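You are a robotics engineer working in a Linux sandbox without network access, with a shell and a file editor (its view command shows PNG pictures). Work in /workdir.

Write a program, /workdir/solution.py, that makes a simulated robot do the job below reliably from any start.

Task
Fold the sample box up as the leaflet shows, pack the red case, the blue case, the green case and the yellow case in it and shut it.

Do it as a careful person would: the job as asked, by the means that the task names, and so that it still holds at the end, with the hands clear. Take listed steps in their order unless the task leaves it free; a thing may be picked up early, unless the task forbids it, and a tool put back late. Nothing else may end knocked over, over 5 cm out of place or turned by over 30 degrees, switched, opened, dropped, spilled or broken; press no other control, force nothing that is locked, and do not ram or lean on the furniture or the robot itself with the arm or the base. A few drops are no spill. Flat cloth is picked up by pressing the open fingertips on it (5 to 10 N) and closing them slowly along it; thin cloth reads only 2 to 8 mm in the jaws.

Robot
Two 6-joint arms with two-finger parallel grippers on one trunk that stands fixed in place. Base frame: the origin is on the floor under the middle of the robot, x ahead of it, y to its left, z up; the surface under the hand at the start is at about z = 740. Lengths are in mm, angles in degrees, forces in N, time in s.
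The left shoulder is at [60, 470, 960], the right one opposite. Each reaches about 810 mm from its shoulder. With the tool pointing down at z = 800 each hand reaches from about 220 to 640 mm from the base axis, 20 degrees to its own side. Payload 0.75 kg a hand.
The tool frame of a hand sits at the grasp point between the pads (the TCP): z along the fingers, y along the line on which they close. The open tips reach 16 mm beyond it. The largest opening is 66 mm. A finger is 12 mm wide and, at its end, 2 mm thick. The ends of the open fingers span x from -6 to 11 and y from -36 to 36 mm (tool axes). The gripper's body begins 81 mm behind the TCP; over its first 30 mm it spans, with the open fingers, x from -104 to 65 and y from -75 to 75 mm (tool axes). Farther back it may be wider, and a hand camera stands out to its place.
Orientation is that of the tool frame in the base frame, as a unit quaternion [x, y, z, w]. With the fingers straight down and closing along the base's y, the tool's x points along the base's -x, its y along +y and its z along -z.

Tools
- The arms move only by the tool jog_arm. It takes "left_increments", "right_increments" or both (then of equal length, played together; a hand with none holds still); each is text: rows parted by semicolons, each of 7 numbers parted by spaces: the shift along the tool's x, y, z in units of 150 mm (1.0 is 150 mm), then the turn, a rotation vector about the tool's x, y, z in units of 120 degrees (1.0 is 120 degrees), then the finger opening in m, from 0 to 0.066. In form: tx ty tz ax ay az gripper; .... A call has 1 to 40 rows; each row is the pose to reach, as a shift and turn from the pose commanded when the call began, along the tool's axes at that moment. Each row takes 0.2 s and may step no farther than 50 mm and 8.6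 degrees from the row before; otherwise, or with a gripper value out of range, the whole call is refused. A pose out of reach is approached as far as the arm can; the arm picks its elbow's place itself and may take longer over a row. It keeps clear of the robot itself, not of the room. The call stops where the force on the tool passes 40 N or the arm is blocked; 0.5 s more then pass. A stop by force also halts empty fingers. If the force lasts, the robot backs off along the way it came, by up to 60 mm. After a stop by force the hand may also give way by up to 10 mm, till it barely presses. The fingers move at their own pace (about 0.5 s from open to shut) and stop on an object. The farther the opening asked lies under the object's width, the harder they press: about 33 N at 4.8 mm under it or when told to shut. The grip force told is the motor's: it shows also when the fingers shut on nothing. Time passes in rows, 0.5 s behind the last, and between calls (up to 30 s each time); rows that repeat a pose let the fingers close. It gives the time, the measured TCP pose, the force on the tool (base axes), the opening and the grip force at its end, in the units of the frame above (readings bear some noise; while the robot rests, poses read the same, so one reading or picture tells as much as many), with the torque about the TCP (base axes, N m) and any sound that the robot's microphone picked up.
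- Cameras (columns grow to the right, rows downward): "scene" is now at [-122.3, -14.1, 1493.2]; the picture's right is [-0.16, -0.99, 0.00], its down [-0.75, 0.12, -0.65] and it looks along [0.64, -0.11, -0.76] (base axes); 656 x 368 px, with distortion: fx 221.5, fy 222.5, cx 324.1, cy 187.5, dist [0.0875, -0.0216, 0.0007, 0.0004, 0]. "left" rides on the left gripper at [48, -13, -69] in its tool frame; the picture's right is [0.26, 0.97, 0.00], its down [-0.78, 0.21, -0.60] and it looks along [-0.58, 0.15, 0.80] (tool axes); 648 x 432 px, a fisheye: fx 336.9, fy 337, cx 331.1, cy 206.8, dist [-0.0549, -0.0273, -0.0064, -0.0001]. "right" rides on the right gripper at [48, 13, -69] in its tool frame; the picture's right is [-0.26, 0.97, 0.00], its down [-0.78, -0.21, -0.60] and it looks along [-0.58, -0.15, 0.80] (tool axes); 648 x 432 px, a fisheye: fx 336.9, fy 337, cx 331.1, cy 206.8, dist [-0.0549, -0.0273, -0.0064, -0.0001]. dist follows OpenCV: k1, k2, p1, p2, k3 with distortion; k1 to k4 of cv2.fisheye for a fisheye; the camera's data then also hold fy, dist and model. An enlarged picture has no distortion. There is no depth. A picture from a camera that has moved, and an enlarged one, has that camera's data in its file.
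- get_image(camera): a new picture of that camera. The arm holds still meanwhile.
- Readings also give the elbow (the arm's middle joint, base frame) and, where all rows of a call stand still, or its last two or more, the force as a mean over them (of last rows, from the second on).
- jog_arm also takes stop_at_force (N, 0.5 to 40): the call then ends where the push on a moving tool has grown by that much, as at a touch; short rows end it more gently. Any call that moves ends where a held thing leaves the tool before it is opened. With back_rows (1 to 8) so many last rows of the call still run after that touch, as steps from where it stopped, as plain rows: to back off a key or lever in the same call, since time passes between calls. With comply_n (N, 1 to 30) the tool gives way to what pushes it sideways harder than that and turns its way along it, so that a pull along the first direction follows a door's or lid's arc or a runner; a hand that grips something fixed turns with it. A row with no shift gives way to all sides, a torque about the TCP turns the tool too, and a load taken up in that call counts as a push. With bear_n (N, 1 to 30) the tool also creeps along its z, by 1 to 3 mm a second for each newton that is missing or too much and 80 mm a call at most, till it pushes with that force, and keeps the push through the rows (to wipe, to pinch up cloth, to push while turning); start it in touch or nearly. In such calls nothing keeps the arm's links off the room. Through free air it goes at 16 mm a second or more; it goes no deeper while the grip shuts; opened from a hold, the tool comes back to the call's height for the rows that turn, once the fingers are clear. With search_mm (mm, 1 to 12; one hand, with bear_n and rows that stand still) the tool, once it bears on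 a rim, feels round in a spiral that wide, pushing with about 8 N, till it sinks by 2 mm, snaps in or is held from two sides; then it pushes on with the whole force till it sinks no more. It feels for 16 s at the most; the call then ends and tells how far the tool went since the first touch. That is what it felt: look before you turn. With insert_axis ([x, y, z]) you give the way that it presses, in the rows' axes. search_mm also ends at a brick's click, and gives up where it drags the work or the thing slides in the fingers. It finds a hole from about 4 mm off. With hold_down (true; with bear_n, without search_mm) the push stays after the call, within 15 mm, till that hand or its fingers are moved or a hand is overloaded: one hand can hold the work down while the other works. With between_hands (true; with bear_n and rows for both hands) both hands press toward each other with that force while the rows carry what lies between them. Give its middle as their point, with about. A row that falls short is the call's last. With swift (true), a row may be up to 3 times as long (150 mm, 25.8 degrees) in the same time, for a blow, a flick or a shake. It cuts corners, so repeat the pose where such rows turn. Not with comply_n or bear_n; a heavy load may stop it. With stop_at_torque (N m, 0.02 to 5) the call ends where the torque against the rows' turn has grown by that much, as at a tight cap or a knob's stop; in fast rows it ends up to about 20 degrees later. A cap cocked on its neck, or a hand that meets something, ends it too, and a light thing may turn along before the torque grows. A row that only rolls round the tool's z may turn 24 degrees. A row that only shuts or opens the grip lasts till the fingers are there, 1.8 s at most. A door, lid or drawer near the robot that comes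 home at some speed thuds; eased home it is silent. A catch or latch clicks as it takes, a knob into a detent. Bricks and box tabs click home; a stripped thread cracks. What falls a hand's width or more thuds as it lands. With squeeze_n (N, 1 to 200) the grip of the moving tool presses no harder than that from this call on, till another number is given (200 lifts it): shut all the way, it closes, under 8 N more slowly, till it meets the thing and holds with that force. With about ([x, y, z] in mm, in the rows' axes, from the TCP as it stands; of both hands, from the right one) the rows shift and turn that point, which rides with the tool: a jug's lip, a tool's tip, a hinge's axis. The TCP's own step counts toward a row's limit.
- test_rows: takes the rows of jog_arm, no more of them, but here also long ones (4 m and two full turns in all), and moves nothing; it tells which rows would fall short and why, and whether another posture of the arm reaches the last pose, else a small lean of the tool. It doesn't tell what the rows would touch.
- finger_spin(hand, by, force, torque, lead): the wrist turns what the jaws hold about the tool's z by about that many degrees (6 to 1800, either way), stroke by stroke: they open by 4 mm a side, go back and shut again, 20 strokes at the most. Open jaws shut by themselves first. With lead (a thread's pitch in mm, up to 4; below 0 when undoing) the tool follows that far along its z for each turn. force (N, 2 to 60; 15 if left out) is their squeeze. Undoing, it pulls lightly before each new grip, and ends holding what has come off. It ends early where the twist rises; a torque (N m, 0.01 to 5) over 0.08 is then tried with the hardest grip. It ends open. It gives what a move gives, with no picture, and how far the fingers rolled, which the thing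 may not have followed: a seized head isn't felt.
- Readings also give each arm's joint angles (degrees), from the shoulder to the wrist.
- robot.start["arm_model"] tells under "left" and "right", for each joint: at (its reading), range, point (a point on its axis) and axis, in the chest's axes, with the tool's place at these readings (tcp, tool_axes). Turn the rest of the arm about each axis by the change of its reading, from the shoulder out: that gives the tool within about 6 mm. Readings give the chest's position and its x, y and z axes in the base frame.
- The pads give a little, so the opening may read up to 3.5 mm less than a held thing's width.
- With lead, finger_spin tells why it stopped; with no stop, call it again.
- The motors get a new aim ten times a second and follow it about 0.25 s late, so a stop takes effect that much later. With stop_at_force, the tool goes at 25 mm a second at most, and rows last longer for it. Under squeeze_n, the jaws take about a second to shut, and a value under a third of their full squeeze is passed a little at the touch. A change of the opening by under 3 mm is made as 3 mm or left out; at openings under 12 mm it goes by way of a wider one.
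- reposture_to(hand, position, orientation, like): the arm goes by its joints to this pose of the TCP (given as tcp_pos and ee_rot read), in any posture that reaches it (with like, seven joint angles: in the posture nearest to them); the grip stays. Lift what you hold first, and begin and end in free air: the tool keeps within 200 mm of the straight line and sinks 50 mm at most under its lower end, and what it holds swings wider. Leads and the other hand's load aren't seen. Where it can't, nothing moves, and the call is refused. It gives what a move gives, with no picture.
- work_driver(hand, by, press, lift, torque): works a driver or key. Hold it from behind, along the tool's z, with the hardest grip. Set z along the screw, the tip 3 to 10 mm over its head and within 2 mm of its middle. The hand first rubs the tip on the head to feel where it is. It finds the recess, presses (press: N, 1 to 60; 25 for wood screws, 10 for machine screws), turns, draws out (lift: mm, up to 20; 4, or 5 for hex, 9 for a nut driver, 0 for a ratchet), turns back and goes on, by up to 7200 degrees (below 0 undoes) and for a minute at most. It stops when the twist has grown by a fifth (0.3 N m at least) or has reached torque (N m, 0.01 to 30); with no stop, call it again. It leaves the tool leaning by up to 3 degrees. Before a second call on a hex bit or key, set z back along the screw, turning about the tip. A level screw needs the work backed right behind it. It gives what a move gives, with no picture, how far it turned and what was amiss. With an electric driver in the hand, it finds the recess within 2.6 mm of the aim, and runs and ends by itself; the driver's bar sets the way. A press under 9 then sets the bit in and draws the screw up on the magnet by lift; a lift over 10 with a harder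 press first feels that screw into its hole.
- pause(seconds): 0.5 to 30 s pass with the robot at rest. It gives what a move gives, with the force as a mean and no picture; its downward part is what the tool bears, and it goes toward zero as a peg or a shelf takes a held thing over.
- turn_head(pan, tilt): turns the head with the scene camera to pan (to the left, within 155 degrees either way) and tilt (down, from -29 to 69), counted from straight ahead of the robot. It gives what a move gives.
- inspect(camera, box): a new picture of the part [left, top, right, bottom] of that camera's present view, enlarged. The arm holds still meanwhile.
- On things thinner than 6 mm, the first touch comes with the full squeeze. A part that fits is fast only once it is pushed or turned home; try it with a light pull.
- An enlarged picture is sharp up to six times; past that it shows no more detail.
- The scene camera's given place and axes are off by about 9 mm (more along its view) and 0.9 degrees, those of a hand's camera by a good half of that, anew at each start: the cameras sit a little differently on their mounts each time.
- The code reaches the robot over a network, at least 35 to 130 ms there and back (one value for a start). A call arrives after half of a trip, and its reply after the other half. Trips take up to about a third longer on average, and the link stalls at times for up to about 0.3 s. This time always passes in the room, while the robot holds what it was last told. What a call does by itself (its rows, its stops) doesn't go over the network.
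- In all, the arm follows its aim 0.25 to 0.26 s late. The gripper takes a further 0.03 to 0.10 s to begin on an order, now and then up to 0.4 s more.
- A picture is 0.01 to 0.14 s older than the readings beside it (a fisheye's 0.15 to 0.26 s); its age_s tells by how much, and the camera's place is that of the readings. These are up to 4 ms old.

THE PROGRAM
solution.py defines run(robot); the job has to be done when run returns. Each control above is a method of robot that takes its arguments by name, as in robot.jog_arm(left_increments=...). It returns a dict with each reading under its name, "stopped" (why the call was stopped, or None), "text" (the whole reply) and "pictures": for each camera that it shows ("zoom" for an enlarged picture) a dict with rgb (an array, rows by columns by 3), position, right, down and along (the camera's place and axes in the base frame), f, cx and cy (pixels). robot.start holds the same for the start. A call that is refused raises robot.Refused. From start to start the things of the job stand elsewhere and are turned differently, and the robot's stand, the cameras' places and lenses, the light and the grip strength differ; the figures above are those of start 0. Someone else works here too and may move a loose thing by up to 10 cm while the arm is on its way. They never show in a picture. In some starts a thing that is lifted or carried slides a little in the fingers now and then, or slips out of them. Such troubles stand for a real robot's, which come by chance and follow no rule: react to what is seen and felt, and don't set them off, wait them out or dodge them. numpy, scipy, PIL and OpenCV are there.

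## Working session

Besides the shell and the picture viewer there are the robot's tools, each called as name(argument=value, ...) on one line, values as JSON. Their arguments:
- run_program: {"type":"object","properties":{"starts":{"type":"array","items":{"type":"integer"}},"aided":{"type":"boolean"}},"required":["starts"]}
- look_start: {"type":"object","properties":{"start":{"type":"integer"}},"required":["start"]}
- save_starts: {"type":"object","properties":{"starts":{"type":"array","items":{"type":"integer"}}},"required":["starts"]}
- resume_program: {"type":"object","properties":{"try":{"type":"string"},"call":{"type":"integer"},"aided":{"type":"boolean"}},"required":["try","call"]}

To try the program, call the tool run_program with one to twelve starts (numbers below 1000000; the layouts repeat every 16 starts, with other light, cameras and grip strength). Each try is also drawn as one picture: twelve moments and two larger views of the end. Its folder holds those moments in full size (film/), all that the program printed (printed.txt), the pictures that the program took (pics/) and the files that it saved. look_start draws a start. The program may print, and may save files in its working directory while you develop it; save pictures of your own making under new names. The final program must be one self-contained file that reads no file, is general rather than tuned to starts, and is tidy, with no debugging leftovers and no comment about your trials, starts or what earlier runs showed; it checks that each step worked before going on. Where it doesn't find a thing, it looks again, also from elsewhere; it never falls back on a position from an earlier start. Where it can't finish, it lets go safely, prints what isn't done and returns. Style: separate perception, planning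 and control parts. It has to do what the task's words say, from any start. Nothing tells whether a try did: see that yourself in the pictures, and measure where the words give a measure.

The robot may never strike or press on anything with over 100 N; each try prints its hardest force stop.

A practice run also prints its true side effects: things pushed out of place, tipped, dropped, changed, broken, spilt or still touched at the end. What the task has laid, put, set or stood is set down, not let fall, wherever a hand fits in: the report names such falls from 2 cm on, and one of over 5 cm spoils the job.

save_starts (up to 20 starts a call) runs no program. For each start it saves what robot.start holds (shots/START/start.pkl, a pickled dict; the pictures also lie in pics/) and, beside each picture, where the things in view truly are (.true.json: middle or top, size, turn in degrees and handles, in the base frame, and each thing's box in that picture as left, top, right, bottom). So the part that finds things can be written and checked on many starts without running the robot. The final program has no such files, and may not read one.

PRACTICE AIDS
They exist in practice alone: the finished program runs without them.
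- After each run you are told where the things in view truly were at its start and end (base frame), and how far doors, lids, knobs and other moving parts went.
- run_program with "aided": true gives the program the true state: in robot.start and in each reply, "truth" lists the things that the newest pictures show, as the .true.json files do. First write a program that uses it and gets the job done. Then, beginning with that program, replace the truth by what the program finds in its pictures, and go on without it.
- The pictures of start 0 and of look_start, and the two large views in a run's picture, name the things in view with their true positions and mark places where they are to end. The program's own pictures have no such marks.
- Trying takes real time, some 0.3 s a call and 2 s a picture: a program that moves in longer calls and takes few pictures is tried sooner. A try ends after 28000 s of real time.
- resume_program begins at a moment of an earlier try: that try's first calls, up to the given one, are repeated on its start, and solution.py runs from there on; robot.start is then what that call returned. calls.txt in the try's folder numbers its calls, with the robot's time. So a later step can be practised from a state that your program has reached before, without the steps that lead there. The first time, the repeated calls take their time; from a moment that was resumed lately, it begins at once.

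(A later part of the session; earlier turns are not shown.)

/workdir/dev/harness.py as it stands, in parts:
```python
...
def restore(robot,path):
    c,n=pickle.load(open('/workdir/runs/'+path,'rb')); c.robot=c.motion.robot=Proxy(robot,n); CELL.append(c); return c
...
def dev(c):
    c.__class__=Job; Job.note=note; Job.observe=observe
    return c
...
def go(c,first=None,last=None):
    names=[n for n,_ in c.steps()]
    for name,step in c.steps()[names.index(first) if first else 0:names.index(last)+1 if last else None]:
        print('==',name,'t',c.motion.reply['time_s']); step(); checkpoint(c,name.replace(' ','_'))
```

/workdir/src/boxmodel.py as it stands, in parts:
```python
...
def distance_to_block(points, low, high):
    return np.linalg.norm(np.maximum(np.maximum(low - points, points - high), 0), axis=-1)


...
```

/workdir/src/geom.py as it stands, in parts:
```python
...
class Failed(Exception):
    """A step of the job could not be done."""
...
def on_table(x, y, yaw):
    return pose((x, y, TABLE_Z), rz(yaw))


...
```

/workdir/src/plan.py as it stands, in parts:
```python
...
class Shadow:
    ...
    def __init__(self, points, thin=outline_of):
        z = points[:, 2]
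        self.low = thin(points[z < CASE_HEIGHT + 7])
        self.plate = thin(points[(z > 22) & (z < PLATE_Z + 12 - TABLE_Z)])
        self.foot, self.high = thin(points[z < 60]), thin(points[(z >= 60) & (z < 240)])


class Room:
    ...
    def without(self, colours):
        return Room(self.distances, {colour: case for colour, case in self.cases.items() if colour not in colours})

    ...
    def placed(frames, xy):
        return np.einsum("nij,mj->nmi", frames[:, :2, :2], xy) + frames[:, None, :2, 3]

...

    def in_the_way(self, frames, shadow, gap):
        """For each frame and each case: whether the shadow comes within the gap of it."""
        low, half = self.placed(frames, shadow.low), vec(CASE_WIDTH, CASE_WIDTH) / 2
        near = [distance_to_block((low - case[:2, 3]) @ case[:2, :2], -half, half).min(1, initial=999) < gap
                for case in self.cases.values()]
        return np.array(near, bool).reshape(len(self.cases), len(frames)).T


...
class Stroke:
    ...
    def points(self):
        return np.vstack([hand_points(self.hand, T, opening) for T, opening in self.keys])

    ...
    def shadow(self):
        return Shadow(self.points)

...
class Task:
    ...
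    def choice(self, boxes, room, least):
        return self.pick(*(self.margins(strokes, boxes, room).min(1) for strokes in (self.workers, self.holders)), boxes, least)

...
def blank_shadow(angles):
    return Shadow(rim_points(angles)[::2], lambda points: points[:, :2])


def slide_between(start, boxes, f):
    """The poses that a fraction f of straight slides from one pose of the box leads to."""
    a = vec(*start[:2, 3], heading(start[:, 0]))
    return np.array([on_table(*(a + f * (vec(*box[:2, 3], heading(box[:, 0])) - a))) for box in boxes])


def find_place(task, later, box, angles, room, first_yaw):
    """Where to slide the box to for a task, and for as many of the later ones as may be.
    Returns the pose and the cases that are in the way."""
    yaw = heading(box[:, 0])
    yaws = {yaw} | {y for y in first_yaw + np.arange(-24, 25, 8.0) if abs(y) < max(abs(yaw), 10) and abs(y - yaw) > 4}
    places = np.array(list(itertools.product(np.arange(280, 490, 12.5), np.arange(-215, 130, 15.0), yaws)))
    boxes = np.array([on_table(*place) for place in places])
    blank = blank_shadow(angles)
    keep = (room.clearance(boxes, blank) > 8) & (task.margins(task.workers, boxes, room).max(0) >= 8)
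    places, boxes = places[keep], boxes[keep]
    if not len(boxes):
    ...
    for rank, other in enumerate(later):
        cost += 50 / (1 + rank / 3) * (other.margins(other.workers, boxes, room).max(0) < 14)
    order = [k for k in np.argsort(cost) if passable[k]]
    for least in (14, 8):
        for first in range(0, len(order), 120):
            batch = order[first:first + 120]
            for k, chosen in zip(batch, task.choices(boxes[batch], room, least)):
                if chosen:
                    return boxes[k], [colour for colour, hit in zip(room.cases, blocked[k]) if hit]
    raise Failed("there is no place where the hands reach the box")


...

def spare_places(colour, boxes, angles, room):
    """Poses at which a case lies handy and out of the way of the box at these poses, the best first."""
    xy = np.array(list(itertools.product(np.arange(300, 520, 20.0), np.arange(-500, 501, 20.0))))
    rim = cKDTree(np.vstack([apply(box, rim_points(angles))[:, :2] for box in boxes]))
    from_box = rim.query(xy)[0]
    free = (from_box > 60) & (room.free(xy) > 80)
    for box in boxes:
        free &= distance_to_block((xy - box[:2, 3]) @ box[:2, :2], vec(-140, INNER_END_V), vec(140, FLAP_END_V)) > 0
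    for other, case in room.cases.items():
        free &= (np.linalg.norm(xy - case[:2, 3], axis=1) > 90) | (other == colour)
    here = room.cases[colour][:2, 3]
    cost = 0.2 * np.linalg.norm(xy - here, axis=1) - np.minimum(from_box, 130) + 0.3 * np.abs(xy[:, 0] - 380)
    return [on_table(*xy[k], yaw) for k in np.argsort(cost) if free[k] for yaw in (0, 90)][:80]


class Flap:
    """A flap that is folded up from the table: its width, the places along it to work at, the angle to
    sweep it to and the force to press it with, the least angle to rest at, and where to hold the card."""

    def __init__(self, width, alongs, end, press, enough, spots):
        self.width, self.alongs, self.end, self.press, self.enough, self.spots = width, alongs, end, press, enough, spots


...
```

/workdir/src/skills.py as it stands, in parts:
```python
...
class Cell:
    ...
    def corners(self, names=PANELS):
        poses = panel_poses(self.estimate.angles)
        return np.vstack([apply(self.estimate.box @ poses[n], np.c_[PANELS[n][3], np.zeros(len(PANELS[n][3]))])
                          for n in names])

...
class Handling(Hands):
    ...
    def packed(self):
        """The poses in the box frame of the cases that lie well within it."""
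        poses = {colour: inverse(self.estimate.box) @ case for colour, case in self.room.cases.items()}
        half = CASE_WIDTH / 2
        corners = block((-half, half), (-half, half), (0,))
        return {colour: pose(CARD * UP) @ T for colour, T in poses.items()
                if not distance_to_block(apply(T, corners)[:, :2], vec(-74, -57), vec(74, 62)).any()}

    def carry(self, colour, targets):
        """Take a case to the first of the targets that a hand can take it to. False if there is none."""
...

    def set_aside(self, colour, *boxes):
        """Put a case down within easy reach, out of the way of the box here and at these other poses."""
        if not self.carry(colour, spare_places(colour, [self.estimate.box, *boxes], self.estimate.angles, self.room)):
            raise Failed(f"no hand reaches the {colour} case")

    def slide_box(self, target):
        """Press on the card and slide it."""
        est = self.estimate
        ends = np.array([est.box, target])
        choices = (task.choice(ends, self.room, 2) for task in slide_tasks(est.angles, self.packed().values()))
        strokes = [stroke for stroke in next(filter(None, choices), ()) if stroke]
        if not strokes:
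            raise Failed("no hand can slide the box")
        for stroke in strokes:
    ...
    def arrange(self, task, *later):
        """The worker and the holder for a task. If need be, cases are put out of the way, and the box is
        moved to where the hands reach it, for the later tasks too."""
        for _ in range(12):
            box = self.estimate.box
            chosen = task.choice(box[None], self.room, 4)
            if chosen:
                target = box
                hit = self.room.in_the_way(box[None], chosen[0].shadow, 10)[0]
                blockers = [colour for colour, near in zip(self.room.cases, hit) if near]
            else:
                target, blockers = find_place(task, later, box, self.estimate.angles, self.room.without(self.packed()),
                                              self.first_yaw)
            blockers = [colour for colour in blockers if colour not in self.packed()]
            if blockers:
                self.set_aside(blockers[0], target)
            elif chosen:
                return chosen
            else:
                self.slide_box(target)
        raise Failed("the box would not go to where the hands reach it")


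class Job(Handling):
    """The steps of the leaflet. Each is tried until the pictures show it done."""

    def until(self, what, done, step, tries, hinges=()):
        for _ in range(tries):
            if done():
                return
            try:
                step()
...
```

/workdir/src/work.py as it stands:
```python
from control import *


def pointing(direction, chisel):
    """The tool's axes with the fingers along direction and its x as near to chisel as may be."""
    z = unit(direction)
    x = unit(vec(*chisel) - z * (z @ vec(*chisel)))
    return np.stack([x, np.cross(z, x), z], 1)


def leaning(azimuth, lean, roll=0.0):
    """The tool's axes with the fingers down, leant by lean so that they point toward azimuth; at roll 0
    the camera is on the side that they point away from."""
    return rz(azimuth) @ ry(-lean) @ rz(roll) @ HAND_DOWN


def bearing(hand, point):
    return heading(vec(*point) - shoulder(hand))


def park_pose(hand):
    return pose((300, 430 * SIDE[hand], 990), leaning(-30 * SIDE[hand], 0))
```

resume_program(try="072_start10", call=179, aided=true)

```text
start 10: the program ran to its end; ended at 923 s after 315 calls; force stops 0; side effects: none; picture: runs/073_start10/film.png
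truly, at the start (base frame, mm): sample box middle [357.0, -25.0, 741.0], turned -8.0 degrees; red case middle [339.0, -344.0, 749.0], turned -161.0 degrees; sample box inside top [357.0, -24.0, 743.0], turned -8.0 degrees; blue case middle [377.0, -268.0, 749.0], turned 156.0 degrees; green case middle [276.0, 315.0, 749.0], turned 180.0 degrees; yellow case middle [474.0, 343.0, 749.0], turned -114.0 degrees; sample box inner wall middle [337.0, -174.0, 741.0], turned to 0.0 degrees (shut 90.0, open 0.0); sample box wall top middle [340.0, -149.0, 741.0], turned to -0.0 degrees (shut 90.0, open 0.0); sample box front wall middle [343.0, -124.0, 741.0], turned to -0.0 degrees (shut 90.0, open 0.0); sample box right front ear middle [456.0, -141.0, 741.0], turned to -0.0 degrees (shut 90.0, open 0.0); sample box lid middle [383.0, 166.0, 741.0], turned to 0.0 degrees (shut 90.0, open 0.0); sample box left front ear middle [230.0, -111.0, 741.0], turned to -0.0 degrees (shut 90.0, open 0.0); sample box right side middle [470.0, -41.0, 741.0], turned to 0.0 degrees (shut 90.0, open 0.0); sample box lid flap middle [395.0, 255.0, 741.0], turned to 0.0 degrees (shut 90.0, open 0.0); sample box left lid wing middle [280.0, 183.0, 741.0], turned to 0.0 degrees (shut 90.0, open 0.0); sample box back wall middle [370.0, 73.0, 741.0], turned to -0.0 degrees (shut 90.0, open 0.0)
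truly, at the end (base frame, mm): sample box middle [339.0, -30.0, 742.0], turned 0.0 degrees; red case middle [374.0, -362.0, 749.0], turned 179.0 degrees; sample box inside top [339.0, -28.0, 743.0], turned 0.0 degrees; blue case middle [377.0, -268.0, 749.0], turned 156.0 degrees; green case middle [276.0, 315.0, 749.0], turned 180.0 degrees; yellow case middle [474.0, 343.0, 749.0], turned -114.0 degrees; sample box lid flap middle [341.0, 253.0, 742.0], turned to 0.2 degrees (shut 90.0, open 0.0); sample box inner wall middle [338.0, -180.0, 747.0], turned to 5.7 degrees (shut 90.0, open 0.0); sample box lid middle [340.0, 163.0, 741.0], turned to 0.0 degrees (shut 90.0, open 0.0); sample box left lid wing middle [236.0, 167.0, 742.0], turned to 0.3 degrees (shut 90.0, open 0.0); sample box wall top middle [338.0, -155.0, 742.0], turned to 6.1 degrees (shut 90.0, open 0.0); sample box right lid wing middle [444.0, 166.0, 742.0], turned to 0.3 degrees (shut 90.0, open 0.0); sample box left front ear middle [270.0, -107.0, 770.0], turned to 81.2 degrees (shut 90.0, open 0.0); sample box front wall middle [339.0, -129.0, 742.0], turned to -0.0 degrees (shut 90.0, open 0.0); sample box right front ear middle [408.0, -108.0, 770.0], turned to 81.1 degrees (shut 90.0, open 0.0); notebook middle [666.0, 540.0, 774.0], turned -95.0 degrees
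truly, parts that move: sample box inner wall turns from 90 (shut) to 0 (open) degrees: 0 at the start, 0 to 24.2 on the way, 5.7 at the end; sample box wall top turns from 90 (shut) to 0 (open) degrees: -0 at the start, -0 to 23.9 on the way, 6.1 at the end; sample box front wall turns from 90 (shut) to 0 (open) degrees: -0 at the start, -0.2 to 0.5 on the way, -0 at the end; sample box right front ear turns from 90 (shut) to 0 (open) degrees: -0 at the start, -7.2 to 138.9 on the way, 81.1 at the end; sample box lid turns from 90 (shut) to 0 (open) degrees: 0 at the start, -0.1 to 0.3 on the way, 0 at the end; sample box left front ear turns from 90 (shut) to 0 (open) degrees: -0 at the start, -2.3 to 138.9 on the way, 81.2 at the end; sample box right side turns from 90 (shut) to 0 (open) degrees: 0 at the start, 0 to 139.7 on the way, 77.6 at the end; sample box lid flap turns from 90 (shut) to 0 (open) degrees: 0 at the start, 0 to 0.3 on the way, 0.2 at the end
```

```bash
cd /workdir; d=$(ls -d runs/*/ | tail -1); cat ${d}out.txt | cut -c1-200 | grep -v "leave\|^ *File\|^ *~"
```

```text
== back ear+ t 359.6
   r press tip [ -1.2 -32.6   2.4] off [-1.2 -2.6 -0.4] F [-0.2 -1.7 11.9] w 0.0  
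   l press tip [ -3.1 191.6   2. ] off [-3.1  1.6 -0.8] F [-1.1  2.  11.8] w 0.0  
   slid to [330.6 -36.   -0.1] for [330. -35.] 0.32 2 hands
sync 250 389 [336.6 -33.7  -4.3] err [0.  0.1 0.3] tilt 0 side+:82 side-:80
   r press tip [  -2.2 -104.1    2.5] off [-2.2 -4.1 -0.3] F [-0.8 -3.5 22. ] w 0.0  
   l fold tip [-39.9   1.   13.7] off [-0.4  1.  -0.6] F [-5.   2.7 -3.9] w 5.4  
sync 245 379 [336.1 -34.2  -4.5] err [-0.5  0.5  0.2] tilt 0 side+:80 be+:91 side-:80
CHECKPOINT back_ear+ call 228
== back ear- t 444.4
   r press tip [  -1.6 -103.1    3.3] off [-1.6 -3.1  0.5] F [-1.7 -1.7 19.8] w 0.0  
   l fold tip [-42.1   0.2  12. ] off [-2.5  0.2 -2.3] F [ 0.4 -0.   0.4] w 6.2  
   ( stopped in row 1 (left hand): the held thing left the tool; the commanded pose is now the measured one )
sync 252 375 [336.3 -34.9  -4.5] err [-0.3 -0.1  0.1] tilt 0 side+:79 be+:91 side-:79 be-:91
CHECKPOINT back_ear- call 253
== front ear+ t 489.4
   l press tip [ -1.7 103.8   2.3] off [-1.7  3.8 -0.5] F [-2.3  2.2 22.2] w 0.0  
   r fold tip [-36.6  -0.5  31.7] off [-0.  -0.5  2.1] F [3.3 0.6 3.6] w 5.2  
sync 252 378 [335.9 -33.9  -4.4] err [ 0.4 -0.1  0.2] tilt 0 side+:78 fe+:81 be+:91 side-:79 be-:91
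CHECKPOINT front_ear+ call 277
== front ear- t 539.1
   r press tip [ -0.7 -32.3   2.4] off [-0.7 -2.3 -0.4] F [ 0.6 -1.7 14.1] w 0.0  
   l press tip [ -0.9 191.1   2.4] off [-0.9  1.1 -0.4] F [-0.1  1.  15.4] w 0.0  
   slid to [341.6 -34.1   0.7] for [342.5 -35. ] 0.32 2 hands
sync 234 360 [341.1 -34.5  -0.6] err [-0.5  0.3  0. ] tilt 0 side+:78 fe+:81 be+:90 side-:79 be-:91
   l press tip [ -2.3 102.8   5.1] off [-2.3  2.8 -0.2] F [-3.4  3.8 21.4] w 0.0  
   r fold tip [-36.7   0.3  29.4] off [-0.1  0.3 -0.3] F [ 2.8 -1.2 -0.9] w 5.6  
sync 250 357 [340.8 -34.2  -0.5] err [0.2 0.6 0.1] tilt 0 side+:78 fe+:81 be+:90 side-:77 fe-:81 be-:90
CHECKPOINT front_ear- call 318
== front t 625.1
   r press tip [25.2 -2.5  0.2] off [ 3.9 -2.5  0.5] F [ 1.1 -3.3 31.6] w 64.8  
   r nip tip [23.9 -2.6  0.2] off [ 6.1 -2.6  0.3] F [ 4.  -1.4 28.4] w 55.8  
   r tilt tip [16.6 -2.  17.8] off [ 6.  -2.   0.6] F [ 9.5 -6.3 29.4] w 52.0  
sync 250 357 [343.6 -29.4  -0.1] err [ 0.1  0.4 -0.5] tilt 0 top:6 inner:6 side+:78 fe+:81 be+:90 side-:77 fe-:81 be-:90
   grip red right 39.8 [ 0.5  0.4 -0.7]
   put 39.8 [-2.3 -1.2 -0.4] [-1.6 -0.4  5.7]
sync 247 357 [343.7 -29.4  -0.1] err [ 0.1  0.3 -0.5] tilt 0 top:6 inner:6 side+:78 fe+:81 be+:90 side-:77 fe-:81 be-:90
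   grip red right 39.8 [-0.2  0.1 -1.2]
   put 39.8 [-1.9 -0.9 -1.3] [-0.5 -0.7  2.8]
sync 245 357 [343.7 -29.4  -0.1] err [ 0.1  0.3 -0.5] tilt 0 top:6 inner:6 side+:78 fe+:81 be+:90 side-:77 fe-:81 be-:90
   grip red right 39.8 [-0.4  0.4 -0.5]
   put 39.8 [-1.6 -0.6 -1.1] [ 0.  -0.4  5.2]
sync 245 357 [343.7 -29.5  -0.1] err [ 0.1  0.3 -0.5] tilt 0 top:6 inner:6 side+:78 fe+:81 be+:90 side-:77 fe-:81 be-:90
   grip red right 39.8 [-0.4  0.3 -0.7]
   put 39.8 [-1.7 -0.1 -1.8] [-0.2  0.2  4.4]
sync 249 357 [343.7 -29.5  -0.1] err [ 0.1  0.3 -0.5] tilt 0 top:6 inner:6 side+:78 fe+:81 be+:90 side-:77 fe-:81 be-:90
   grip red right 39.8 [ 0.8  0.6 -1.3]
   put 39.8 [-1.7 -0.  -1.4] [-0.7 -0.6  5.4]
sync 246 357 [343.7 -29.5  -0.1] err [ 0.1  0.3 -0.5] tilt 0 top:6 inner:6 side+:78 fe+:81 be+:90 side-:77 fe-:81 be-:90
   grip red right 39.8 [ 0.8 -0.4 -0.5]
   put 39.8 [-1.4 -0.6 -0.4] [-1.4 -1.   5.9]
sync 245 356 [343.7 -29.5  -0.1] err [ 0.1  0.3 -0.5] tilt 0 top:6 inner:6 side+:78 fe+:81 be+:90 side-:77 fe-:81 be-:90
   grip red right 39.8 [-0.2  0.4 -0.5]
   put 39.8 [-2.9 -1.1 -1.4] [-1.7 -0.2  7.2]
sync 248 356 [343.7 -29.5  -0.1] err [ 0.1  0.3 -0.5] tilt 0 top:6 inner:6 side+:78 fe+:81 be+:90 side-:77 fe-:81 be-:90
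   grip red right 39.8 [-0.7 -0.3 -0.8]
   put 39.8 [-1.7 -1.1 -1.8] [-0.8 -0.5  1.2]
sync 245 356 [343.7 -29.5  -0.1] err [ 0.1  0.3 -0.5] tilt 0 top:6 inner:6 side+:78 fe+:81 be+:90 side-:77 fe-:81 be-:90
   grip red right 39.8 [-0.3  0.2  0.2]
   put 39.8 [-1.5 -0.6 -0.9] [ 0.5 -0.5  5.5]
sync 245 356 [343.7 -29.5  -0.1] err [ 0.1  0.3 -0.5] tilt 0 top:6 inner:6 side+:78 fe+:81 be+:90 side-:77 fe-:81 be-:90
   grip red right 39.8 [-0.1  0.6  0.5]
   put 39.8 [-2.3 -0.7 -1. ] [-0.4  0.6  2.7]
sync 248 356 [343.7 -29.5  -0.1] err [ 0.1  0.3 -0.5] tilt 0 top:6 inner:6 side+:78 fe+:81 be+:90 side-:77 fe-:81 be-:90
   grip red right 39.8 [-0.5 -0.7 -0.6]
   put 39.8 [-0.9 -1.7 -0.5] [ 0.  -0.5  2.9]
sync 246 356 [343.7 -29.5  -0.1] err [ 0.1  0.3 -0.4] tilt 0 top:6 inner:6 side+:78 fe+:81 be+:90 side-:77 fe-:81 be-:90
   grip red right 39.8 [-0.7  0.1 -0.7]
   put 39.8 [-2.4 -0.4 -0.8] [-0.9 -0.8  5.5]
sync 248 356 [343.7 -29.5  -0.1] err [ 0.1  0.3 -0.4] tilt 0 top:6 inner:6 side+:78 fe+:81 be+:90 side-:77 fe-:81 be-:90
Traceback (most recent call last):
geom.Failed: the box would not go to where the hands reach it

CHECKPOINT end call 494
```

```bash
cd /workdir; python3 - <<'E'
s=open('src/plan.py').read()
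s=s.replace('''        self.low = thin(points[z < CASE_HEIGHT + 7])
''','''        self.low = 6 * np.unique(np.rint(points[z < CASE_HEIGHT + 9, :2] / 6), axis=0)
''')
a=s.index('def spare_places'); b=s.index('class Flap')
s=s[:a]+'''def spare_places(colour, box, taken, room):
    """Poses at which a case lies handy, off the box and away from the taken points, the best first."""
    xy = np.array(list(itertools.product(np.arange(260, 560, 20.0), np.arange(-520, 521, 20.0))))
    away = np.minimum(cKDTree(taken).query(xy)[0],
                      distance_to_block((xy - box[:2, 3]) @ box[:2, :2], vec(-130, -150), vec(130, 280)))
    free = (away > 58) & (room.free(xy) > 70)
    for other, case in room.cases.items():
        free &= (np.linalg.norm(xy - case[:2, 3], axis=1) > 85) | (other == colour)
    here = room.cases[colour][:2, 3]
    cost = 0.2 * np.linalg.norm(xy - here, axis=1) - np.minimum(away, 130) + 0.3 * np.abs(xy[:, 0] - 380)
    return [on_table(*xy[k], yaw) for k in np.argsort(cost) if free[k] for yaw in (0, 90)][:80]


'''+s[b:]
open('src/plan.py','w').write(s)
s=open('src/skills.py').read()
a=s.index('    def set_aside'); b=s.index('    def slide_box')
s=s[:a]+'''    def set_aside(self, colour, taken=np.zeros((0, 2))):
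        """Put a case down within easy reach, out of the way of the box and of the taken points."""
        taken = np.vstack([taken, self.corners()[:, :2]])
        if not self.carry(colour, spare_places(colour, self.estimate.box, taken, self.room)):
            raise Failed(f"no hand reaches the {colour} case")

'''+s[b:]
a=s.index('        for _ in range(12):\n            box = self.estimate.box'); b=s.index('class Job')
s=s[:a]+'''        for _ in range(12):
            box, angles, room = self.estimate.box, self.estimate.angles, self.room.without(self.packed())
            chosen = task.choice(box[None], room, 4)
            if chosen:
                taken = room.placed(box[None], chosen[0].shadow.low)[0]
                blockers = room.near(taken, 12)
            else:
                target = find_place(task, later, box, angles, room, self.first_yaw)
                way = np.vstack([slide_between(box, [target], f) for f in np.linspace(0.2, 1, 9)])
                rims = room.placed(way, blank_shadow(angles).low)
                taken = np.vstack(rims)
                blockers = room.near(taken, 8) + room.near(rims[-1], 20)
            if blockers:
                self.set_aside(blockers[0], taken)
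            elif chosen:
                return chosen
            else:
                self.slide_box(target)
        raise Failed("the box would not go to where the hands reach it")


'''+s[b:]
open('src/skills.py','w').write(s)
s=open('src/plan.py').read()
s=s.replace('''    def in_the_way(self, frames, shadow, gap):
        """For each frame and each case: whether the shadow comes within the gap of it."""
        low, half = self.placed(frames, shadow.low), vec(CASE_WIDTH, CASE_WIDTH) / 2
        near = [distance_to_block((low - case[:2, 3]) @ case[:2, :2], -half, half).min(1, initial=999) < gap
                for case in self.cases.values()]
        return np.array(near, bool).reshape(len(self.cases), len(frames)).T
''','''    def from_case(self, colour, xy):
        case, half = self.cases[colour], vec(CASE_WIDTH, CASE_WIDTH) / 2
        return distance_to_block((xy - case[:2, 3]) @ case[:2, :2], -half, half).min(-1, initial=999)

    def near(self, xy, gap):
        """The cases that lie within the gap of these points."""
        return [colour for colour in self.cases if self.from_case(colour, xy) < gap]

    def in_the_way(self, frames, shadow, gap):
        """For each frame and each case: whether the shadow comes within the gap of it."""
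        low = self.placed(frames, shadow.low)
        return np.array([self.from_case(colour, low) < gap for colour in self.cases], bool).reshape(-1, len(frames)).T
''')
s=s.replace('''                    return boxes[k], [colour for colour, hit in zip(room.cases, blocked[k]) if hit]''','''                    return boxes[k]''')
s=s.replace('''    """Where to slide the box to for a task, and for as many of the later ones as may be.
    Returns the pose and the cases that are in the way."""''','''    """Where to slide the box to for a task, and for as many of the later ones as may be."""''')
open('src/plan.py','w').write(s)
E
cat > solution.py <<'E'
import sys; sys.path.insert(0,'/workdir/dev')
from harness import *
@guarded
def run(robot):
    c=dev(restore(robot,'073_start10/cp_front_ear-.pkl')); go(c,'front')
E
cat > dev/log.sh <<'E'
d=$(ls -d /workdir/runs/*/ | tail -${1:-1}); for r in $d; do echo $r; cat ${r}out.txt | cut -c1-200 | grep -v "leave\|^ *~\|CHECK"; cp ${r}sheet.png /workdir/s.png 2>/dev/null; done
E
chmod +x dev/log.sh
```

```text
(no output)
```

resume_program(try="073_start10", call=318, aided=true)

```text
start 10: the program ran to its end; ended at 1604 s after 519 calls; force stops 0; side effects: none; picture: runs/074_start10/film.png
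truly, at the start (base frame, mm): sample box middle [357.0, -25.0, 741.0], turned -8.0 degrees; red case middle [339.0, -344.0, 749.0], turned -161.0 degrees; sample box inside top [357.0, -24.0, 743.0], turned -8.0 degrees; blue case middle [377.0, -268.0, 749.0], turned 156.0 degrees; green case middle [276.0, 315.0, 749.0], turned 180.0 degrees; yellow case middle [474.0, 343.0, 749.0], turned -114.0 degrees; sample box inner wall middle [337.0, -174.0, 741.0], turned to 0.0 degrees (shut 90.0, open 0.0); sample box wall top middle [340.0, -149.0, 741.0], turned to -0.0 degrees (shut 90.0, open 0.0); sample box front wall middle [343.0, -124.0, 741.0], turned to -0.0 degrees (shut 90.0, open 0.0); sample box right front ear middle [456.0, -141.0, 741.0], turned to -0.0 degrees (shut 90.0, open 0.0); sample box lid middle [383.0, 166.0, 741.0], turned to 0.0 degrees (shut 90.0, open 0.0); sample box left front ear middle [230.0, -111.0, 741.0], turned to -0.0 degrees (shut 90.0, open 0.0); sample box right side middle [470.0, -41.0, 741.0], turned to 0.0 degrees (shut 90.0, open 0.0); sample box lid flap middle [395.0, 255.0, 741.0], turned to 0.0 degrees (shut 90.0, open 0.0); sample box left lid wing middle [280.0, 183.0, 741.0], turned to 0.0 degrees (shut 90.0, open 0.0); sample box back wall middle [370.0, 73.0, 741.0], turned to -0.0 degrees (shut 90.0, open 0.0)
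truly, at the end (base frame, mm): sample box inside top [388.0, -63.0, 743.0], turned -1.0 degrees; sample box wall top middle [387.0, -138.0, 787.0], turned to 88.8 degrees (shut 90.0, open 0.0); sample box front wall middle [387.0, -141.0, 764.0], turned to 89.3 degrees (shut 90.0, open 0.0); sample box inner wall middle [387.0, -134.0, 765.0], turned to 90.3 degrees (shut 90.0, open 0.0); sample box lid flap middle [387.0, -129.0, 763.0], turned to 84.8 degrees (shut 90.0, open 0.0); sample box left side middle [296.0, -63.0, 764.0], turned to 89.6 degrees (shut 90.0, open 0.0); sample box left lid wing middle [302.0, -58.0, 767.0], turned to 94.1 degrees (shut 90.0, open 0.0); sample box lid middle [388.0, -57.0, 784.0], turned to 94.8 degrees (shut 90.0, open 0.0); notebook middle [666.0, 540.0, 774.0], turned -95.0 degrees
truly, parts that move: sample box inner wall turns from 90 (shut) to 0 (open) degrees: 0 at the start, 0 to 110.8 on the way, 90.3 at the end; sample box wall top turns from 90 (shut) to 0 (open) degrees: -0 at the start, -0 to 98.1 on the way, 88.8 at the end; sample box front wall turns from 90 (shut) to 0 (open) degrees: -0 at the start, -0.2 to 91.4 on the way, 89.3 at the end; sample box right front ear turns from 90 (shut) to 0 (open) degrees: -0 at the start, -0.6 to 138.9 on the way, 89.6 at the end; sample box lid turns from 90 (shut) to 0 (open) degrees: 0 at the start, -0.8 to 94.8 on the way, 94.8 at the end; sample box left front ear turns from 90 (shut) to 0 (open) degrees: -0 at the start, -1.2 to 138.9 on the way, 89.6 at the end; sample box right side turns from 90 (shut) to 0 (open) degrees: 0 at the start, 0 to 92 on the way, 90 at the end; sample box lid flap turns from 90 (shut) to 0 (open) degrees: 0 at the start, 0 to 118.9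 on the way, 84.8 at the end
```

```bash
cd /workdir; dev/log.sh
```

```text
/workdir/runs/074_start10/
== front t 625.1
   r press tip [24.4 -3.4  0.2] off [ 3.2 -3.4  0.5] F [ 1.7 -3.9 33.7] w 64.8  
   r nip tip [25.4 -2.9  0.2] off [ 7.6 -2.9  0.3] F [ 7.5 -1.7 31.8] w 63.2  
   r tilt tip [14.6 -2.9 17.9] off [ 3.9 -2.9  0.6] F [ 8.2 -5.5 28.2] w 52.8  
sync 258 357 [343.5 -29.6  -0.2] err [-0.1  0.1 -0.6] tilt 0 top:3 inner:11 side+:78 fe+:81 be+:90 side-:77 fe-:81 be-:90
   grip red right 39.8 [-0.4 -0.4  0.4]
   put 39.8 [-0.9  0.2 -0.4] [ 0.  -0.8  5.7]
sync 259 357 [343.7 -29.7  -0.2] err [ 0.1  0.1 -0.6] tilt 0 top:3 inner:11 side+:78 fe+:81 be+:90 side-:77 fe-:81 be-:90
   grip blue right 39.8 [0.7 1.  0.7]
   put 39.8 [-1.5 -0.2 -0.2] [ 0.5 -0.2  4.3]
sync 258 357 [343.7 -29.7  -0.2] err [ 0.1  0.1 -0.6] tilt 0 top:3 inner:11 side+:78 fe+:81 be+:90 side-:77 fe-:81 be-:90
   l reach tip [10.3  0.1  7.1] off [ 0.4  0.1 -0.3] F [-2.3  2.   0. ] w 36.2  
   l pinch tip [-1.1 -0.2  6.1] off [-0.9 -0.2 -0.4] F [ 1.7 -1.6  0.6] w 1.8  
   l press tip [-1.3 -0.2  5.9] off [-1.1 -0.2  2. ] F [-0.5 -0.8 18.5] w 2.0  
   r fold tip [ 5.9  2.  51.4] off [-0.2  2.   0.7] F [ 4.2 -1.2  0.7] w 19.6  
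   r roll tip [-8.3 -4.7 51. ] off [-6.5 -4.7  1.8] F [ 7.9 -2.1  8. ] w 21.4  
   r roll tip [-11.1  -4.6  44.5] off [-5.4 -4.6  1.8] F [ 1.7 -1.1 12.9] w 25.8  
   r roll tip [-8.4 -4.7 34.8] off [-2.  -4.7  0.2] F [-3.4 -4.7 14.4] w 24.2  
   r roll tip [-10.3  -0.4  28.7] off [-2.1 -0.4  1.7] F [-3.2 -1.8 10.2] w 25.8  
   r roll tip [-12.6   2.8  12.8] off [-3.3  2.8  1.3] F [-3.  -1.1  7.1] w 25.8  
   r swing tip [-7.4  2.7 15.5] off [-5.2  2.7  4.2] F [-5.6  3.1 -0.6] w 8.6  
   r loosen tip [-3.1  1.  12. ] off [ 0.9  1.  -0. ] F [-2.3  1.9 -0.3] w 26.0  
   r pinch tip [-7.2 -0.1 13.4] off [-3.2 -0.1  1.4] F [-4.1  3.6 -0.2] w 10.8  
   r click tip [-4.4 -4.2  1.2] off [ -0.4  -4.2 -10.8] F [-10.2   3.2   9.5] w 11.2  
   r loosen tip [ 2.7 -4.2  2. ] off [  6.7  -4.2 -10. ] F [-0.1 -1.  -1. ] w 26.4  
   r pinch tip [-4.8  2.1 13.5] off [-0.8  2.1  1.5] F [ 1.7 -1.3  0.5] w 9.6  
   r click tip [-3.6 -1.6  1.3] off [  0.4  -1.6 -10.7] F [-6.4  6.9 11.2] w 9.2  
   r loosen tip [ 2.3 -4.   1.5] off [  6.3  -4.  -10.5] F [ 0.7 -1.  -0.2] w 26.2  
   r pinch tip [-4.7  0.9 13.6] off [-0.7  0.9  1.6] F [ 2.6 -0.4  0.1] w 8.8  
   r click tip [-3.8 -0.8  4.7] off [ 0.2 -0.8 -7.3] F [-6.7  4.8 13.7] w 8.8 click, click 
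sync 140 226 [339.7 -28.8  -0.2] err [ 1.1 -0.   0.4] tilt 0 front:89 top:80 inner:99 side+:91 fe+:90 be+:84 side-:89 fe-:90 be-:90
   r press tip [ -1.5 -73.3  47.7] off [-1.5 -1.2 -0.2] F [ 1.7 -1.2 24.2] w 19.8  
sync 142 227 [339.5 -28.6  -0.3] err [0.9 0.2 0.3] tilt 0 front:89 top:89 inner:90 side+:91 fe+:90 be+:84 side-:89 fe-:90 be-:90
== red t 809.7
   grip red right 39.8 [ 0.2 -0.5 -0.1]
   put 39.8 [-0.5 -0.5 -2.4] [ 0.  -0.3  6. ]
sync 143 227 [339.5 -28.5  -0.3] err [0.9 0.2 0.3] tilt 0 front:89 top:89 inner:90 side+:91 fe+:90 be+:84 side-:89 fe-:90 be-:90
sync 141 227 [339.5 -28.5  -0.3] err [0.9 0.2 0.3] tilt 0 front:89 top:89 inner:90 side+:91 fe+:90 be+:84 side-:89 fe-:90 be-:90
== blue t 841.4
   grip blue right 39.8 [-1.8 -1.1 -0.8]
   put 39.8 [-0.5 -1.4 -2.8] [-1.1 -0.3  6.1]
sync 148 227 [339.5 -28.5  -0.3] err [0.9 0.3 0.3] tilt 0 front:89 top:89 inner:90 side+:91 fe+:90 be+:84 side-:89 fe-:90 be-:90
sync 148 227 [339.6 -28.5  -0.3] err [1.  0.2 0.3] tilt 0 front:89 top:89 inner:90 side+:91 fe+:90 be+:84 side-:89 fe-:90 be-:90
== green t 870.0
   grip green left 39.8 [-0.5  0.4 -0.4]
   put 39.8 [-0.8  2.8 -3.1] [-0.4  2.1  4.3]
sync 147 227 [339.5 -28.5  -0.3] err [0.9 0.3 0.3] tilt 0 front:89 top:89 inner:90 side+:91 fe+:90 be+:84 side-:89 fe-:90 be-:90
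sync 147 227 [339.4 -28.5  -0.3] err [0.8 0.3 0.3] tilt 0 front:89 top:89 inner:90 side+:91 fe+:90 be+:84 side-:89 fe-:90 be-:90
== yellow t 897.4
   grip yellow left 39.8 [-0.3  0.   0.6]
   put 39.8 [-1.3  2.9 -1.6] [-2.   3.3  6.5]
sync 150 227 [339.5 -28.5  -0.3] err [0.9 0.3 0.3] tilt 0 front:89 top:89 inner:90 side+:91 fe+:90 be+:84 side-:89 fe-:90 be-:90
sync 152 227 [339.5 -28.5  -0.3] err [0.9 0.2 0.3] tilt 0 front:89 top:89 inner:90 side+:91 fe+:90 be+:84 side-:89 fe-:90 be-:90
== wing- t 923.0
   r press tip [ -0.5 -30.2   2.4] off [-0.5 -0.2 -0.4] F [-0.1 -1.3 12.9] w 0.0  
   l press tip [ -1.4 192.2   2.4] off [-1.4  2.2 -0.4] F [-1.9  1.6 12.9] w 0.0  
   slid to [378.5 -31.6  -1.2] for [380. -35.] -0.28 2 hands
sync 183 252 [372.3 -32.3  -0.7] err [ 0.7  0.5 -0.1] tilt 0 front:89 top:89 inner:90 side+:91 fe+:90 be+:84 side-:89 fe-:90 be-:90
   l press tip [13.  -3.5  0.1] off [ 3.1 -3.5  0.4] F [ 1.6 -3.1 33.9] w 64.8  
   l nip tip [13.7 -3.8  0.1] off [ 7.3 -3.8  0.2] F [ 6.3 -1.8 29.8] w 63.2  
   l tilt tip [-4.3 -4.7 10.9] off [-3.6 -4.7 -6.3] F [-1.  -0.7 13.3] w 31.2  
sync 183 251 [374.1 -36.5  -1.1] err [ 0.5  0.3 -0.5] tilt 0 front:89 top:89 inner:90 side+:91 fe+:90 be+:84 side-:89 fe-:90 be-:90
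   l press tip [13.5 -3.4  0.1] off [ 3.5 -3.4  0.4] F [ 2.4 -2.  32.5] w 66.0  
   l nip tip [14.  -3.5 -0. ] off [ 7.5 -3.5  0.1] F [ 5.9 -2.1 32.1] w 63.2  
   l tilt tip [-3.4 -4.6 11.1] off [-2.8 -4.6 -6.2] F [-0.8 -1.7 14.9] w 31.8  
sync 184 251 [375.1 -40.7  -1.4] err [0.5 0.  0.2] tilt 0 front:89 top:89 inner:90 side+:91 fe+:90 be+:84 side-:89 fe-:90 be-:90
   l press tip [13.1 -3.5  0.1] off [ 3.2 -3.5  0.4] F [ 1.8 -3.3 35.2] w 66.0  
   l nip tip [13.6 -3.5  0.1] off [ 7.2 -3.5  0.2] F [ 5.1 -4.  32.1] w 64.8  
   l tilt tip [-4.9 -4.6 10.7] off [-4.2 -4.6 -6.6] F [-2.2 -0.2 15.4] w 30.8  
sync 185 251 [376.6 -44.6  -1.7] err [-0.   0.2 -0.1] tilt 0 front:89 top:89 inner:90 side+:91 fe+:90 be+:84 side-:89 fe-:90 be-:90
   l press tip [12.5 -3.4  0.2] off [ 2.5 -3.4  0.5] F [ 1.6 -3.8 33. ] w 66.0  
   l nip tip [13.5 -3.4  0.1] off [ 7.  -3.4  0.3] F [ 6.3 -2.7 33. ] w 63.6  
   l tilt tip [-4.7 -4.7 10.8] off [-4.  -4.7 -6.5] F [-1.1 -1.3 17.1] w 31.2  
sync 185 250 [378.5 -48.8  -1.9] err [-0.1  0.9 -0.2] tilt 0 front:89 top:89 inner:90 side+:91 fe+:90 be+:84 side-:89 fe-:90 be-:90
   l press tip [13.  -4.4  0.2] off [ 3.  -4.4  0.5] F [ 0.4 -3.8 32.5] w 65.8  
   l nip tip [15.  -4.2 -0.3] off [ 8.5 -4.2 -0.1] F [ 7.5 -4.7 32.6] w 60.8  
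   l tilt tip [-2.9 -5.4 10.6] off [-2.3 -5.4 -6.7] F [-0.1 -1.1 17.9] w 31.2  
sync 186 250 [381.1 -53.8  -2.3] err [ 0.5 -0.1  0.3] tilt 0 front:89 top:89 inner:90 side+:91 fe+:90 be+:84 side-:89 fe-:90 be-:90
   l press tip [13.2 -4.4 -0.2] off [ 3.3 -4.4  0.1] F [ 1.  -3.6 33.9] w 65.8  
   l nip tip [13.8 -4.3 -0.2] off [ 7.3 -4.3 -0.1] F [ 5.9 -2.5 31. ] w 64.4  
   l tilt tip [-4.  -5.2 11.4] off [-3.4 -5.2 -5.8] F [-0.2 -1.5 19.3] w 34.4  
sync 183 250 [382.7 -57.8  -2.4] err [ 0.1 -0.   0.2] tilt 0 front:89 top:89 inner:90 side+:91 fe+:90 be+:84 side-:89 fe-:90 be-:90 wing-:5
   l press tip [13.2 -4.3 -0. ] off [ 3.2 -4.3  0.3] F [ 1.7 -2.9 36.1] w 66.0  
   l nip tip [13.7 -4.1 -0.2] off [ 7.2 -4.1 -0.1] F [ 7.2 -5.3 34.9] w 64.8  
   l tilt tip [ 0.5 -5.3 15.5] off [ 1.2 -5.3 -1.8] F [ 4.1 -6.  26.1] w 47.6  
sync 165 249 [384.8 -62.5  -2.7] err [ 0.2  0.3 -0.1] tilt 0 front:89 top:89 inner:90 side+:91 fe+:90 be+:84 side-:89 fe-:90 be-:90 wing-:28
   r press tip [-2.7 96.4  5. ] off [-2.7 -3.6 -0.3] F [-3.2 -4.4 19.9] w 0.0  
   l fold tip [-53.3  -0.5  12.4] off [ 1.1 -0.5 -1.5] F [ 4.1 -1.   5.7] w 66.0  
   l press tip [-54.6  -0.5  10.8] off [-0.2 -0.5 -3.1] F [4.  0.6 4.5] w 66.0  
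sync 145 240 [385.2 -62.6  -2.9] err [ 0.6  0.2 -0.3] tilt 0 front:89 top:89 inner:90 side+:91 fe+:90 be+:84 side-:89 fe-:90 be-:90 wing-:91
   r press tip [-2.5 96.9  2.3] off [-2.5 -3.1 -0.5] F [-0.8 -4.9 20.1] w 0.0  
   l fold tip [-56.6  -2.6  12.2] off [-2.2 -2.6 -1.8] F [ 2.5 -0.6  4.1] w 66.0  
   l press tip [-57.6  -2.6  10.9] off [-3.2 -2.6 -3.1] F [2.5 1.1 3.8] w 66.0  
sync 151 240 [385.3 -62.2  -3. ] err [-0.3 -0.4 -0.3] tilt 0 front:89 top:89 inner:90 side+:91 fe+:90 be+:84 side-:89 fe-:90 be-:90 wing-:94
== wing+ t 1310.5
   l press tip [ 7.5  2.2 -0.9] off [-2.4  2.2 -0.6] F [-4.7  2.6 26.8] w 64.8  
   l nip tip [ 9.7  2.1 -1.4] off [ 3.2  2.1 -1.3] F [ 5.1 -0.4 22.9] w 56.2  
   l tilt tip [-5.8  1.7 11.3] off [-5.1  1.7 -6. ] F [ 1.9 -2.  15.2] w 33.2  
sync 149 241 [385.  -61.4  -2.3] err [0.4 0.4 0.3] tilt 0 front:89 top:89 inner:90 side+:91 fe+:90 be+:84 wing+:16 side-:89 fe-:90 be-:90 wing-:94
   r press tip [-42.  146.8   1.9] off [-2.  -3.2 -0.9] F [-1.1 -5.  20.5] w 0.0  
   l fold tip [-51.9   0.3  14.9] off [2.5 0.3 0.9] F [ 2.9 -0.7  5.3] w 66.0  
   l press tip [-61.9   1.3   7.4] off [-7.5  1.3 -6.5] F [4.  0.3 3.3] w 66.0  
sync 111 238 [388.5 -59.4  -0.2] err [-0.1 -0.6  0.4] tilt 0 front:89 top:89 inner:90 side+:91 fe+:90 be+:84 wing+:100 side-:89 fe-:90 be-:90 wing-:94
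== flap t 1392.7
   l press tip [11.4  4.5 -0.4] off [ 3.   4.5 -0.1] F [ 1.2  1.  29. ] w 66.0  
   l nip tip [12.9  4.1 -0.4] off [ 7.9  4.1 -0.3] F [ 4.8  2.5 28.2] w 61.0  
   l tilt tip [-4.   5.1 11. ] off [-1.9  5.1 -6.3] F [-0.4  0.1 16.9] w 33.0  
sync 116 238 [391.7 -61.6  -0.6] err [0.1 0.2 0. ] tilt 0 front:89 top:89 inner:90 flap:18 side+:91 fe+:90 be+:84 wing+:100 side-:89 fe-:90 be-:90 wing-:94
   r press tip [-2.6 97.1  2.5] off [-2.6 -2.9 -0.3] F [-2.7 -4.2 22.2] w 0.0  
   l fold tip [-44.5  -1.7  23.9] off [-3.8 -1.7  1.1] F [5.3 1.  2.6] w 66.0  
   l press tip [-45.   -2.   23.8] off [-4.4 -2.   1. ] F [5.8 1.1 3. ] w 66.0  
sync 114 236 [391.3 -60.9  -0.5] err [-0.3  0.9  0.1] tilt 0 front:89 top:89 inner:90 flap:69 side+:91 fe+:90 be+:84 wing+:100 side-:89 fe-:90 be-:90 wing-:94
== lid t 1472.3
   r press tip [ -1.4 -12.7   2.8] off [-1.4 -2.7 -0. ] F [ 0.6 -4.1 21.7] w 0.0  
   l pinch tip [ 5.7  0.1 19.4] off [-1.4  0.1  0.7] F [1.9 2.1 4.2] w 1.8  
   l lift tip [-8.   0.2 73.7] off [-1.4  0.2 -0.6] F [-2.5 -1.7 -2.2] w 1.8  
sync 81 236 [389.7 -60.1  -1.3] err [-1.9  1.7 -0.6] tilt 0 front:89 top:89 inner:90 back:6 flap:68 side+:90 fe+:90 be+:84 wing+:100 side-:89 fe-:90 be-:90 wing-:94
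   r press tip [ -1.9 -13.8   2.7] off [-1.9 -3.8 -0.1] F [-3.1 -4.7 22.5] w 0.0  
   l fold tip [-41.1   0.8 190. ] off [-0.3  0.8 -1.4] F [ 2.6  2.3 -0.1] w 66.0  
sync 74 186 [391.5 -60.5  -1.7] err [-0.   1.2 -1.1] tilt 0 front:89 top:89 inner:90 back:40 flap:65 side+:90 fe+:90 be+:89 wing+:100 side-:89 fe-:90 be-:90 wing-:94
   r press tip [-5.5 -0.9 47.5] off [-0.5 -0.9  1. ] F [ 4.2  1.4 17.6] w 0.0  
   l fold tip [-70.4  -2.6  90.3] off [ 2.1 -2.6 -2.3] F [3.5 2.3 1.5] w 0.0  
   r off tip [38.7 -2.2 52.1] off [-1.3 -2.2 -0.4] F [ 1.7 -1.8  0.8] w 0.0  
   l low tip [-78.6  -1.7  80.4] off [ 1.  -1.7 -0.8] F [3.2 1.1 1.9] w 0.0  
sync 60 111 [389.2 -64.3  -0.6] err [-2.4  0.5 -0. ] tilt 0 front:89 top:89 inner:90 back:91 lid:65 flap:65 side+:90 fe+:90 be+:89 wing+:100 side-:89 fe-:90 be-:90 wing-:94
   lid short 5.6
sync 62 111 [389.3 -64.4  -0.7] err [-2.3  0.4 -0.1] tilt 0 front:89 top:89 inner:90 back:91 lid:68 flap:65 side+:90 fe+:90 be+:89 wing+:100 side-:89 fe-:90 be-:90 wing-:94
   lid short 2.2
sync 61 111 [389.3 -64.2  -0.7] err [-2.2  0.5 -0.1] tilt 0 front:89 top:89 inner:90 back:90 lid:70 flap:65 side+:90 fe+:90 be+:89 wing+:100 side-:89 fe-:90 be-:90 wing-:94
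   lid short 0.1
   r brace tip [-11.4  -0.8  49.9] off [ 1.6 -0.8 -2.6] F [ 3.8 -1.9 -0.3] w 0.0  
   l tuck tip [-79.5  -4.6  71.9] off [-3.  -2.1  3.6] F [3.2 0.8 4.7] w 0.0  
   l tuck tip [-78.9  -4.7  66.4] off [-2.4 -2.2  2.2] F [ 0.8 -0.1  4.7] w 0.0  
   l tuck tip [-79.1  -4.9  64.7] off [-2.6 -2.4  4.5] F [3.9 1.6 5.8] w 0.0  
   l tuck tip [-77.8  -5.2  58. ] off [-1.3 -2.6  1.7] F [2.  0.3 3.6] w 0.0  
   l press tip [-79.7   1.1  42.4] off [ 1.3  1.1 -5.2] F [-0.2 -1.6  7. ] w 0.0  
sync 23 90 [392.7 -65.2   0.1] err [ 0.1 -1.5  0.7] tilt 0 front:89 top:89 inner:90 back:87 lid:95 flap:85 side+:90 fe+:90 be+:89 wing+:100 side-:90 fe-:90 be-:91 wing-:94
```

View /workdir/runs/074_start10/film.png

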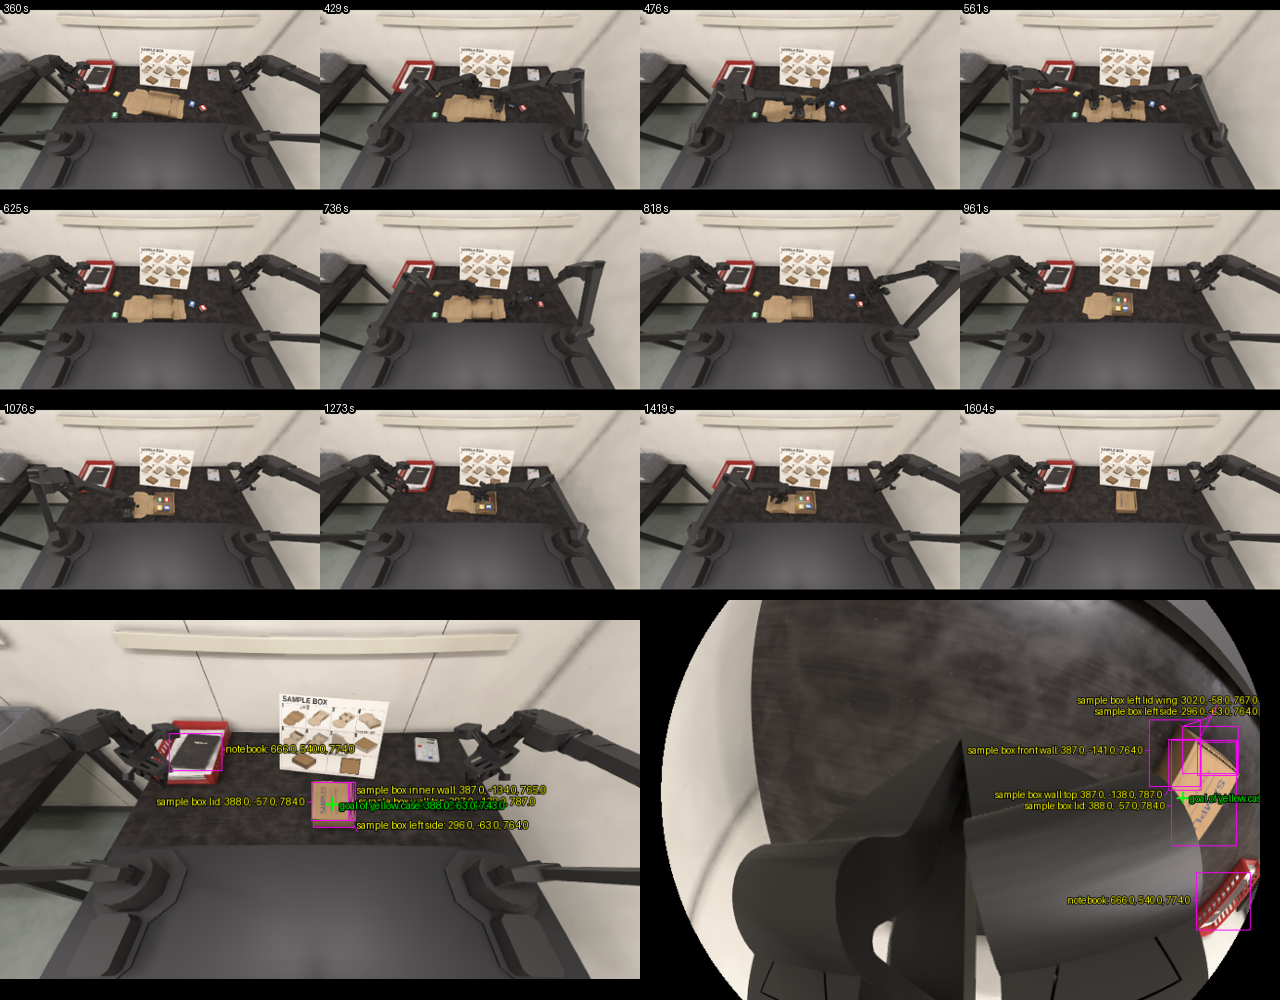

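```bash
cd /workdir; cat runs/074_start10/printed.txt | tail -5; ls runs/074_start10
```

```text
calls.txt
cp_blue.pkl
cp_end.pkl
cp_flap.pkl
cp_front.pkl
cp_green.pkl
cp_lid.pkl
cp_red.pkl
cp_wing+.pkl
cp_wing-.pkl
cp_yellow.pkl
data.pkl
film
film.png
out.txt
pics
printed.txt
solution.py
```

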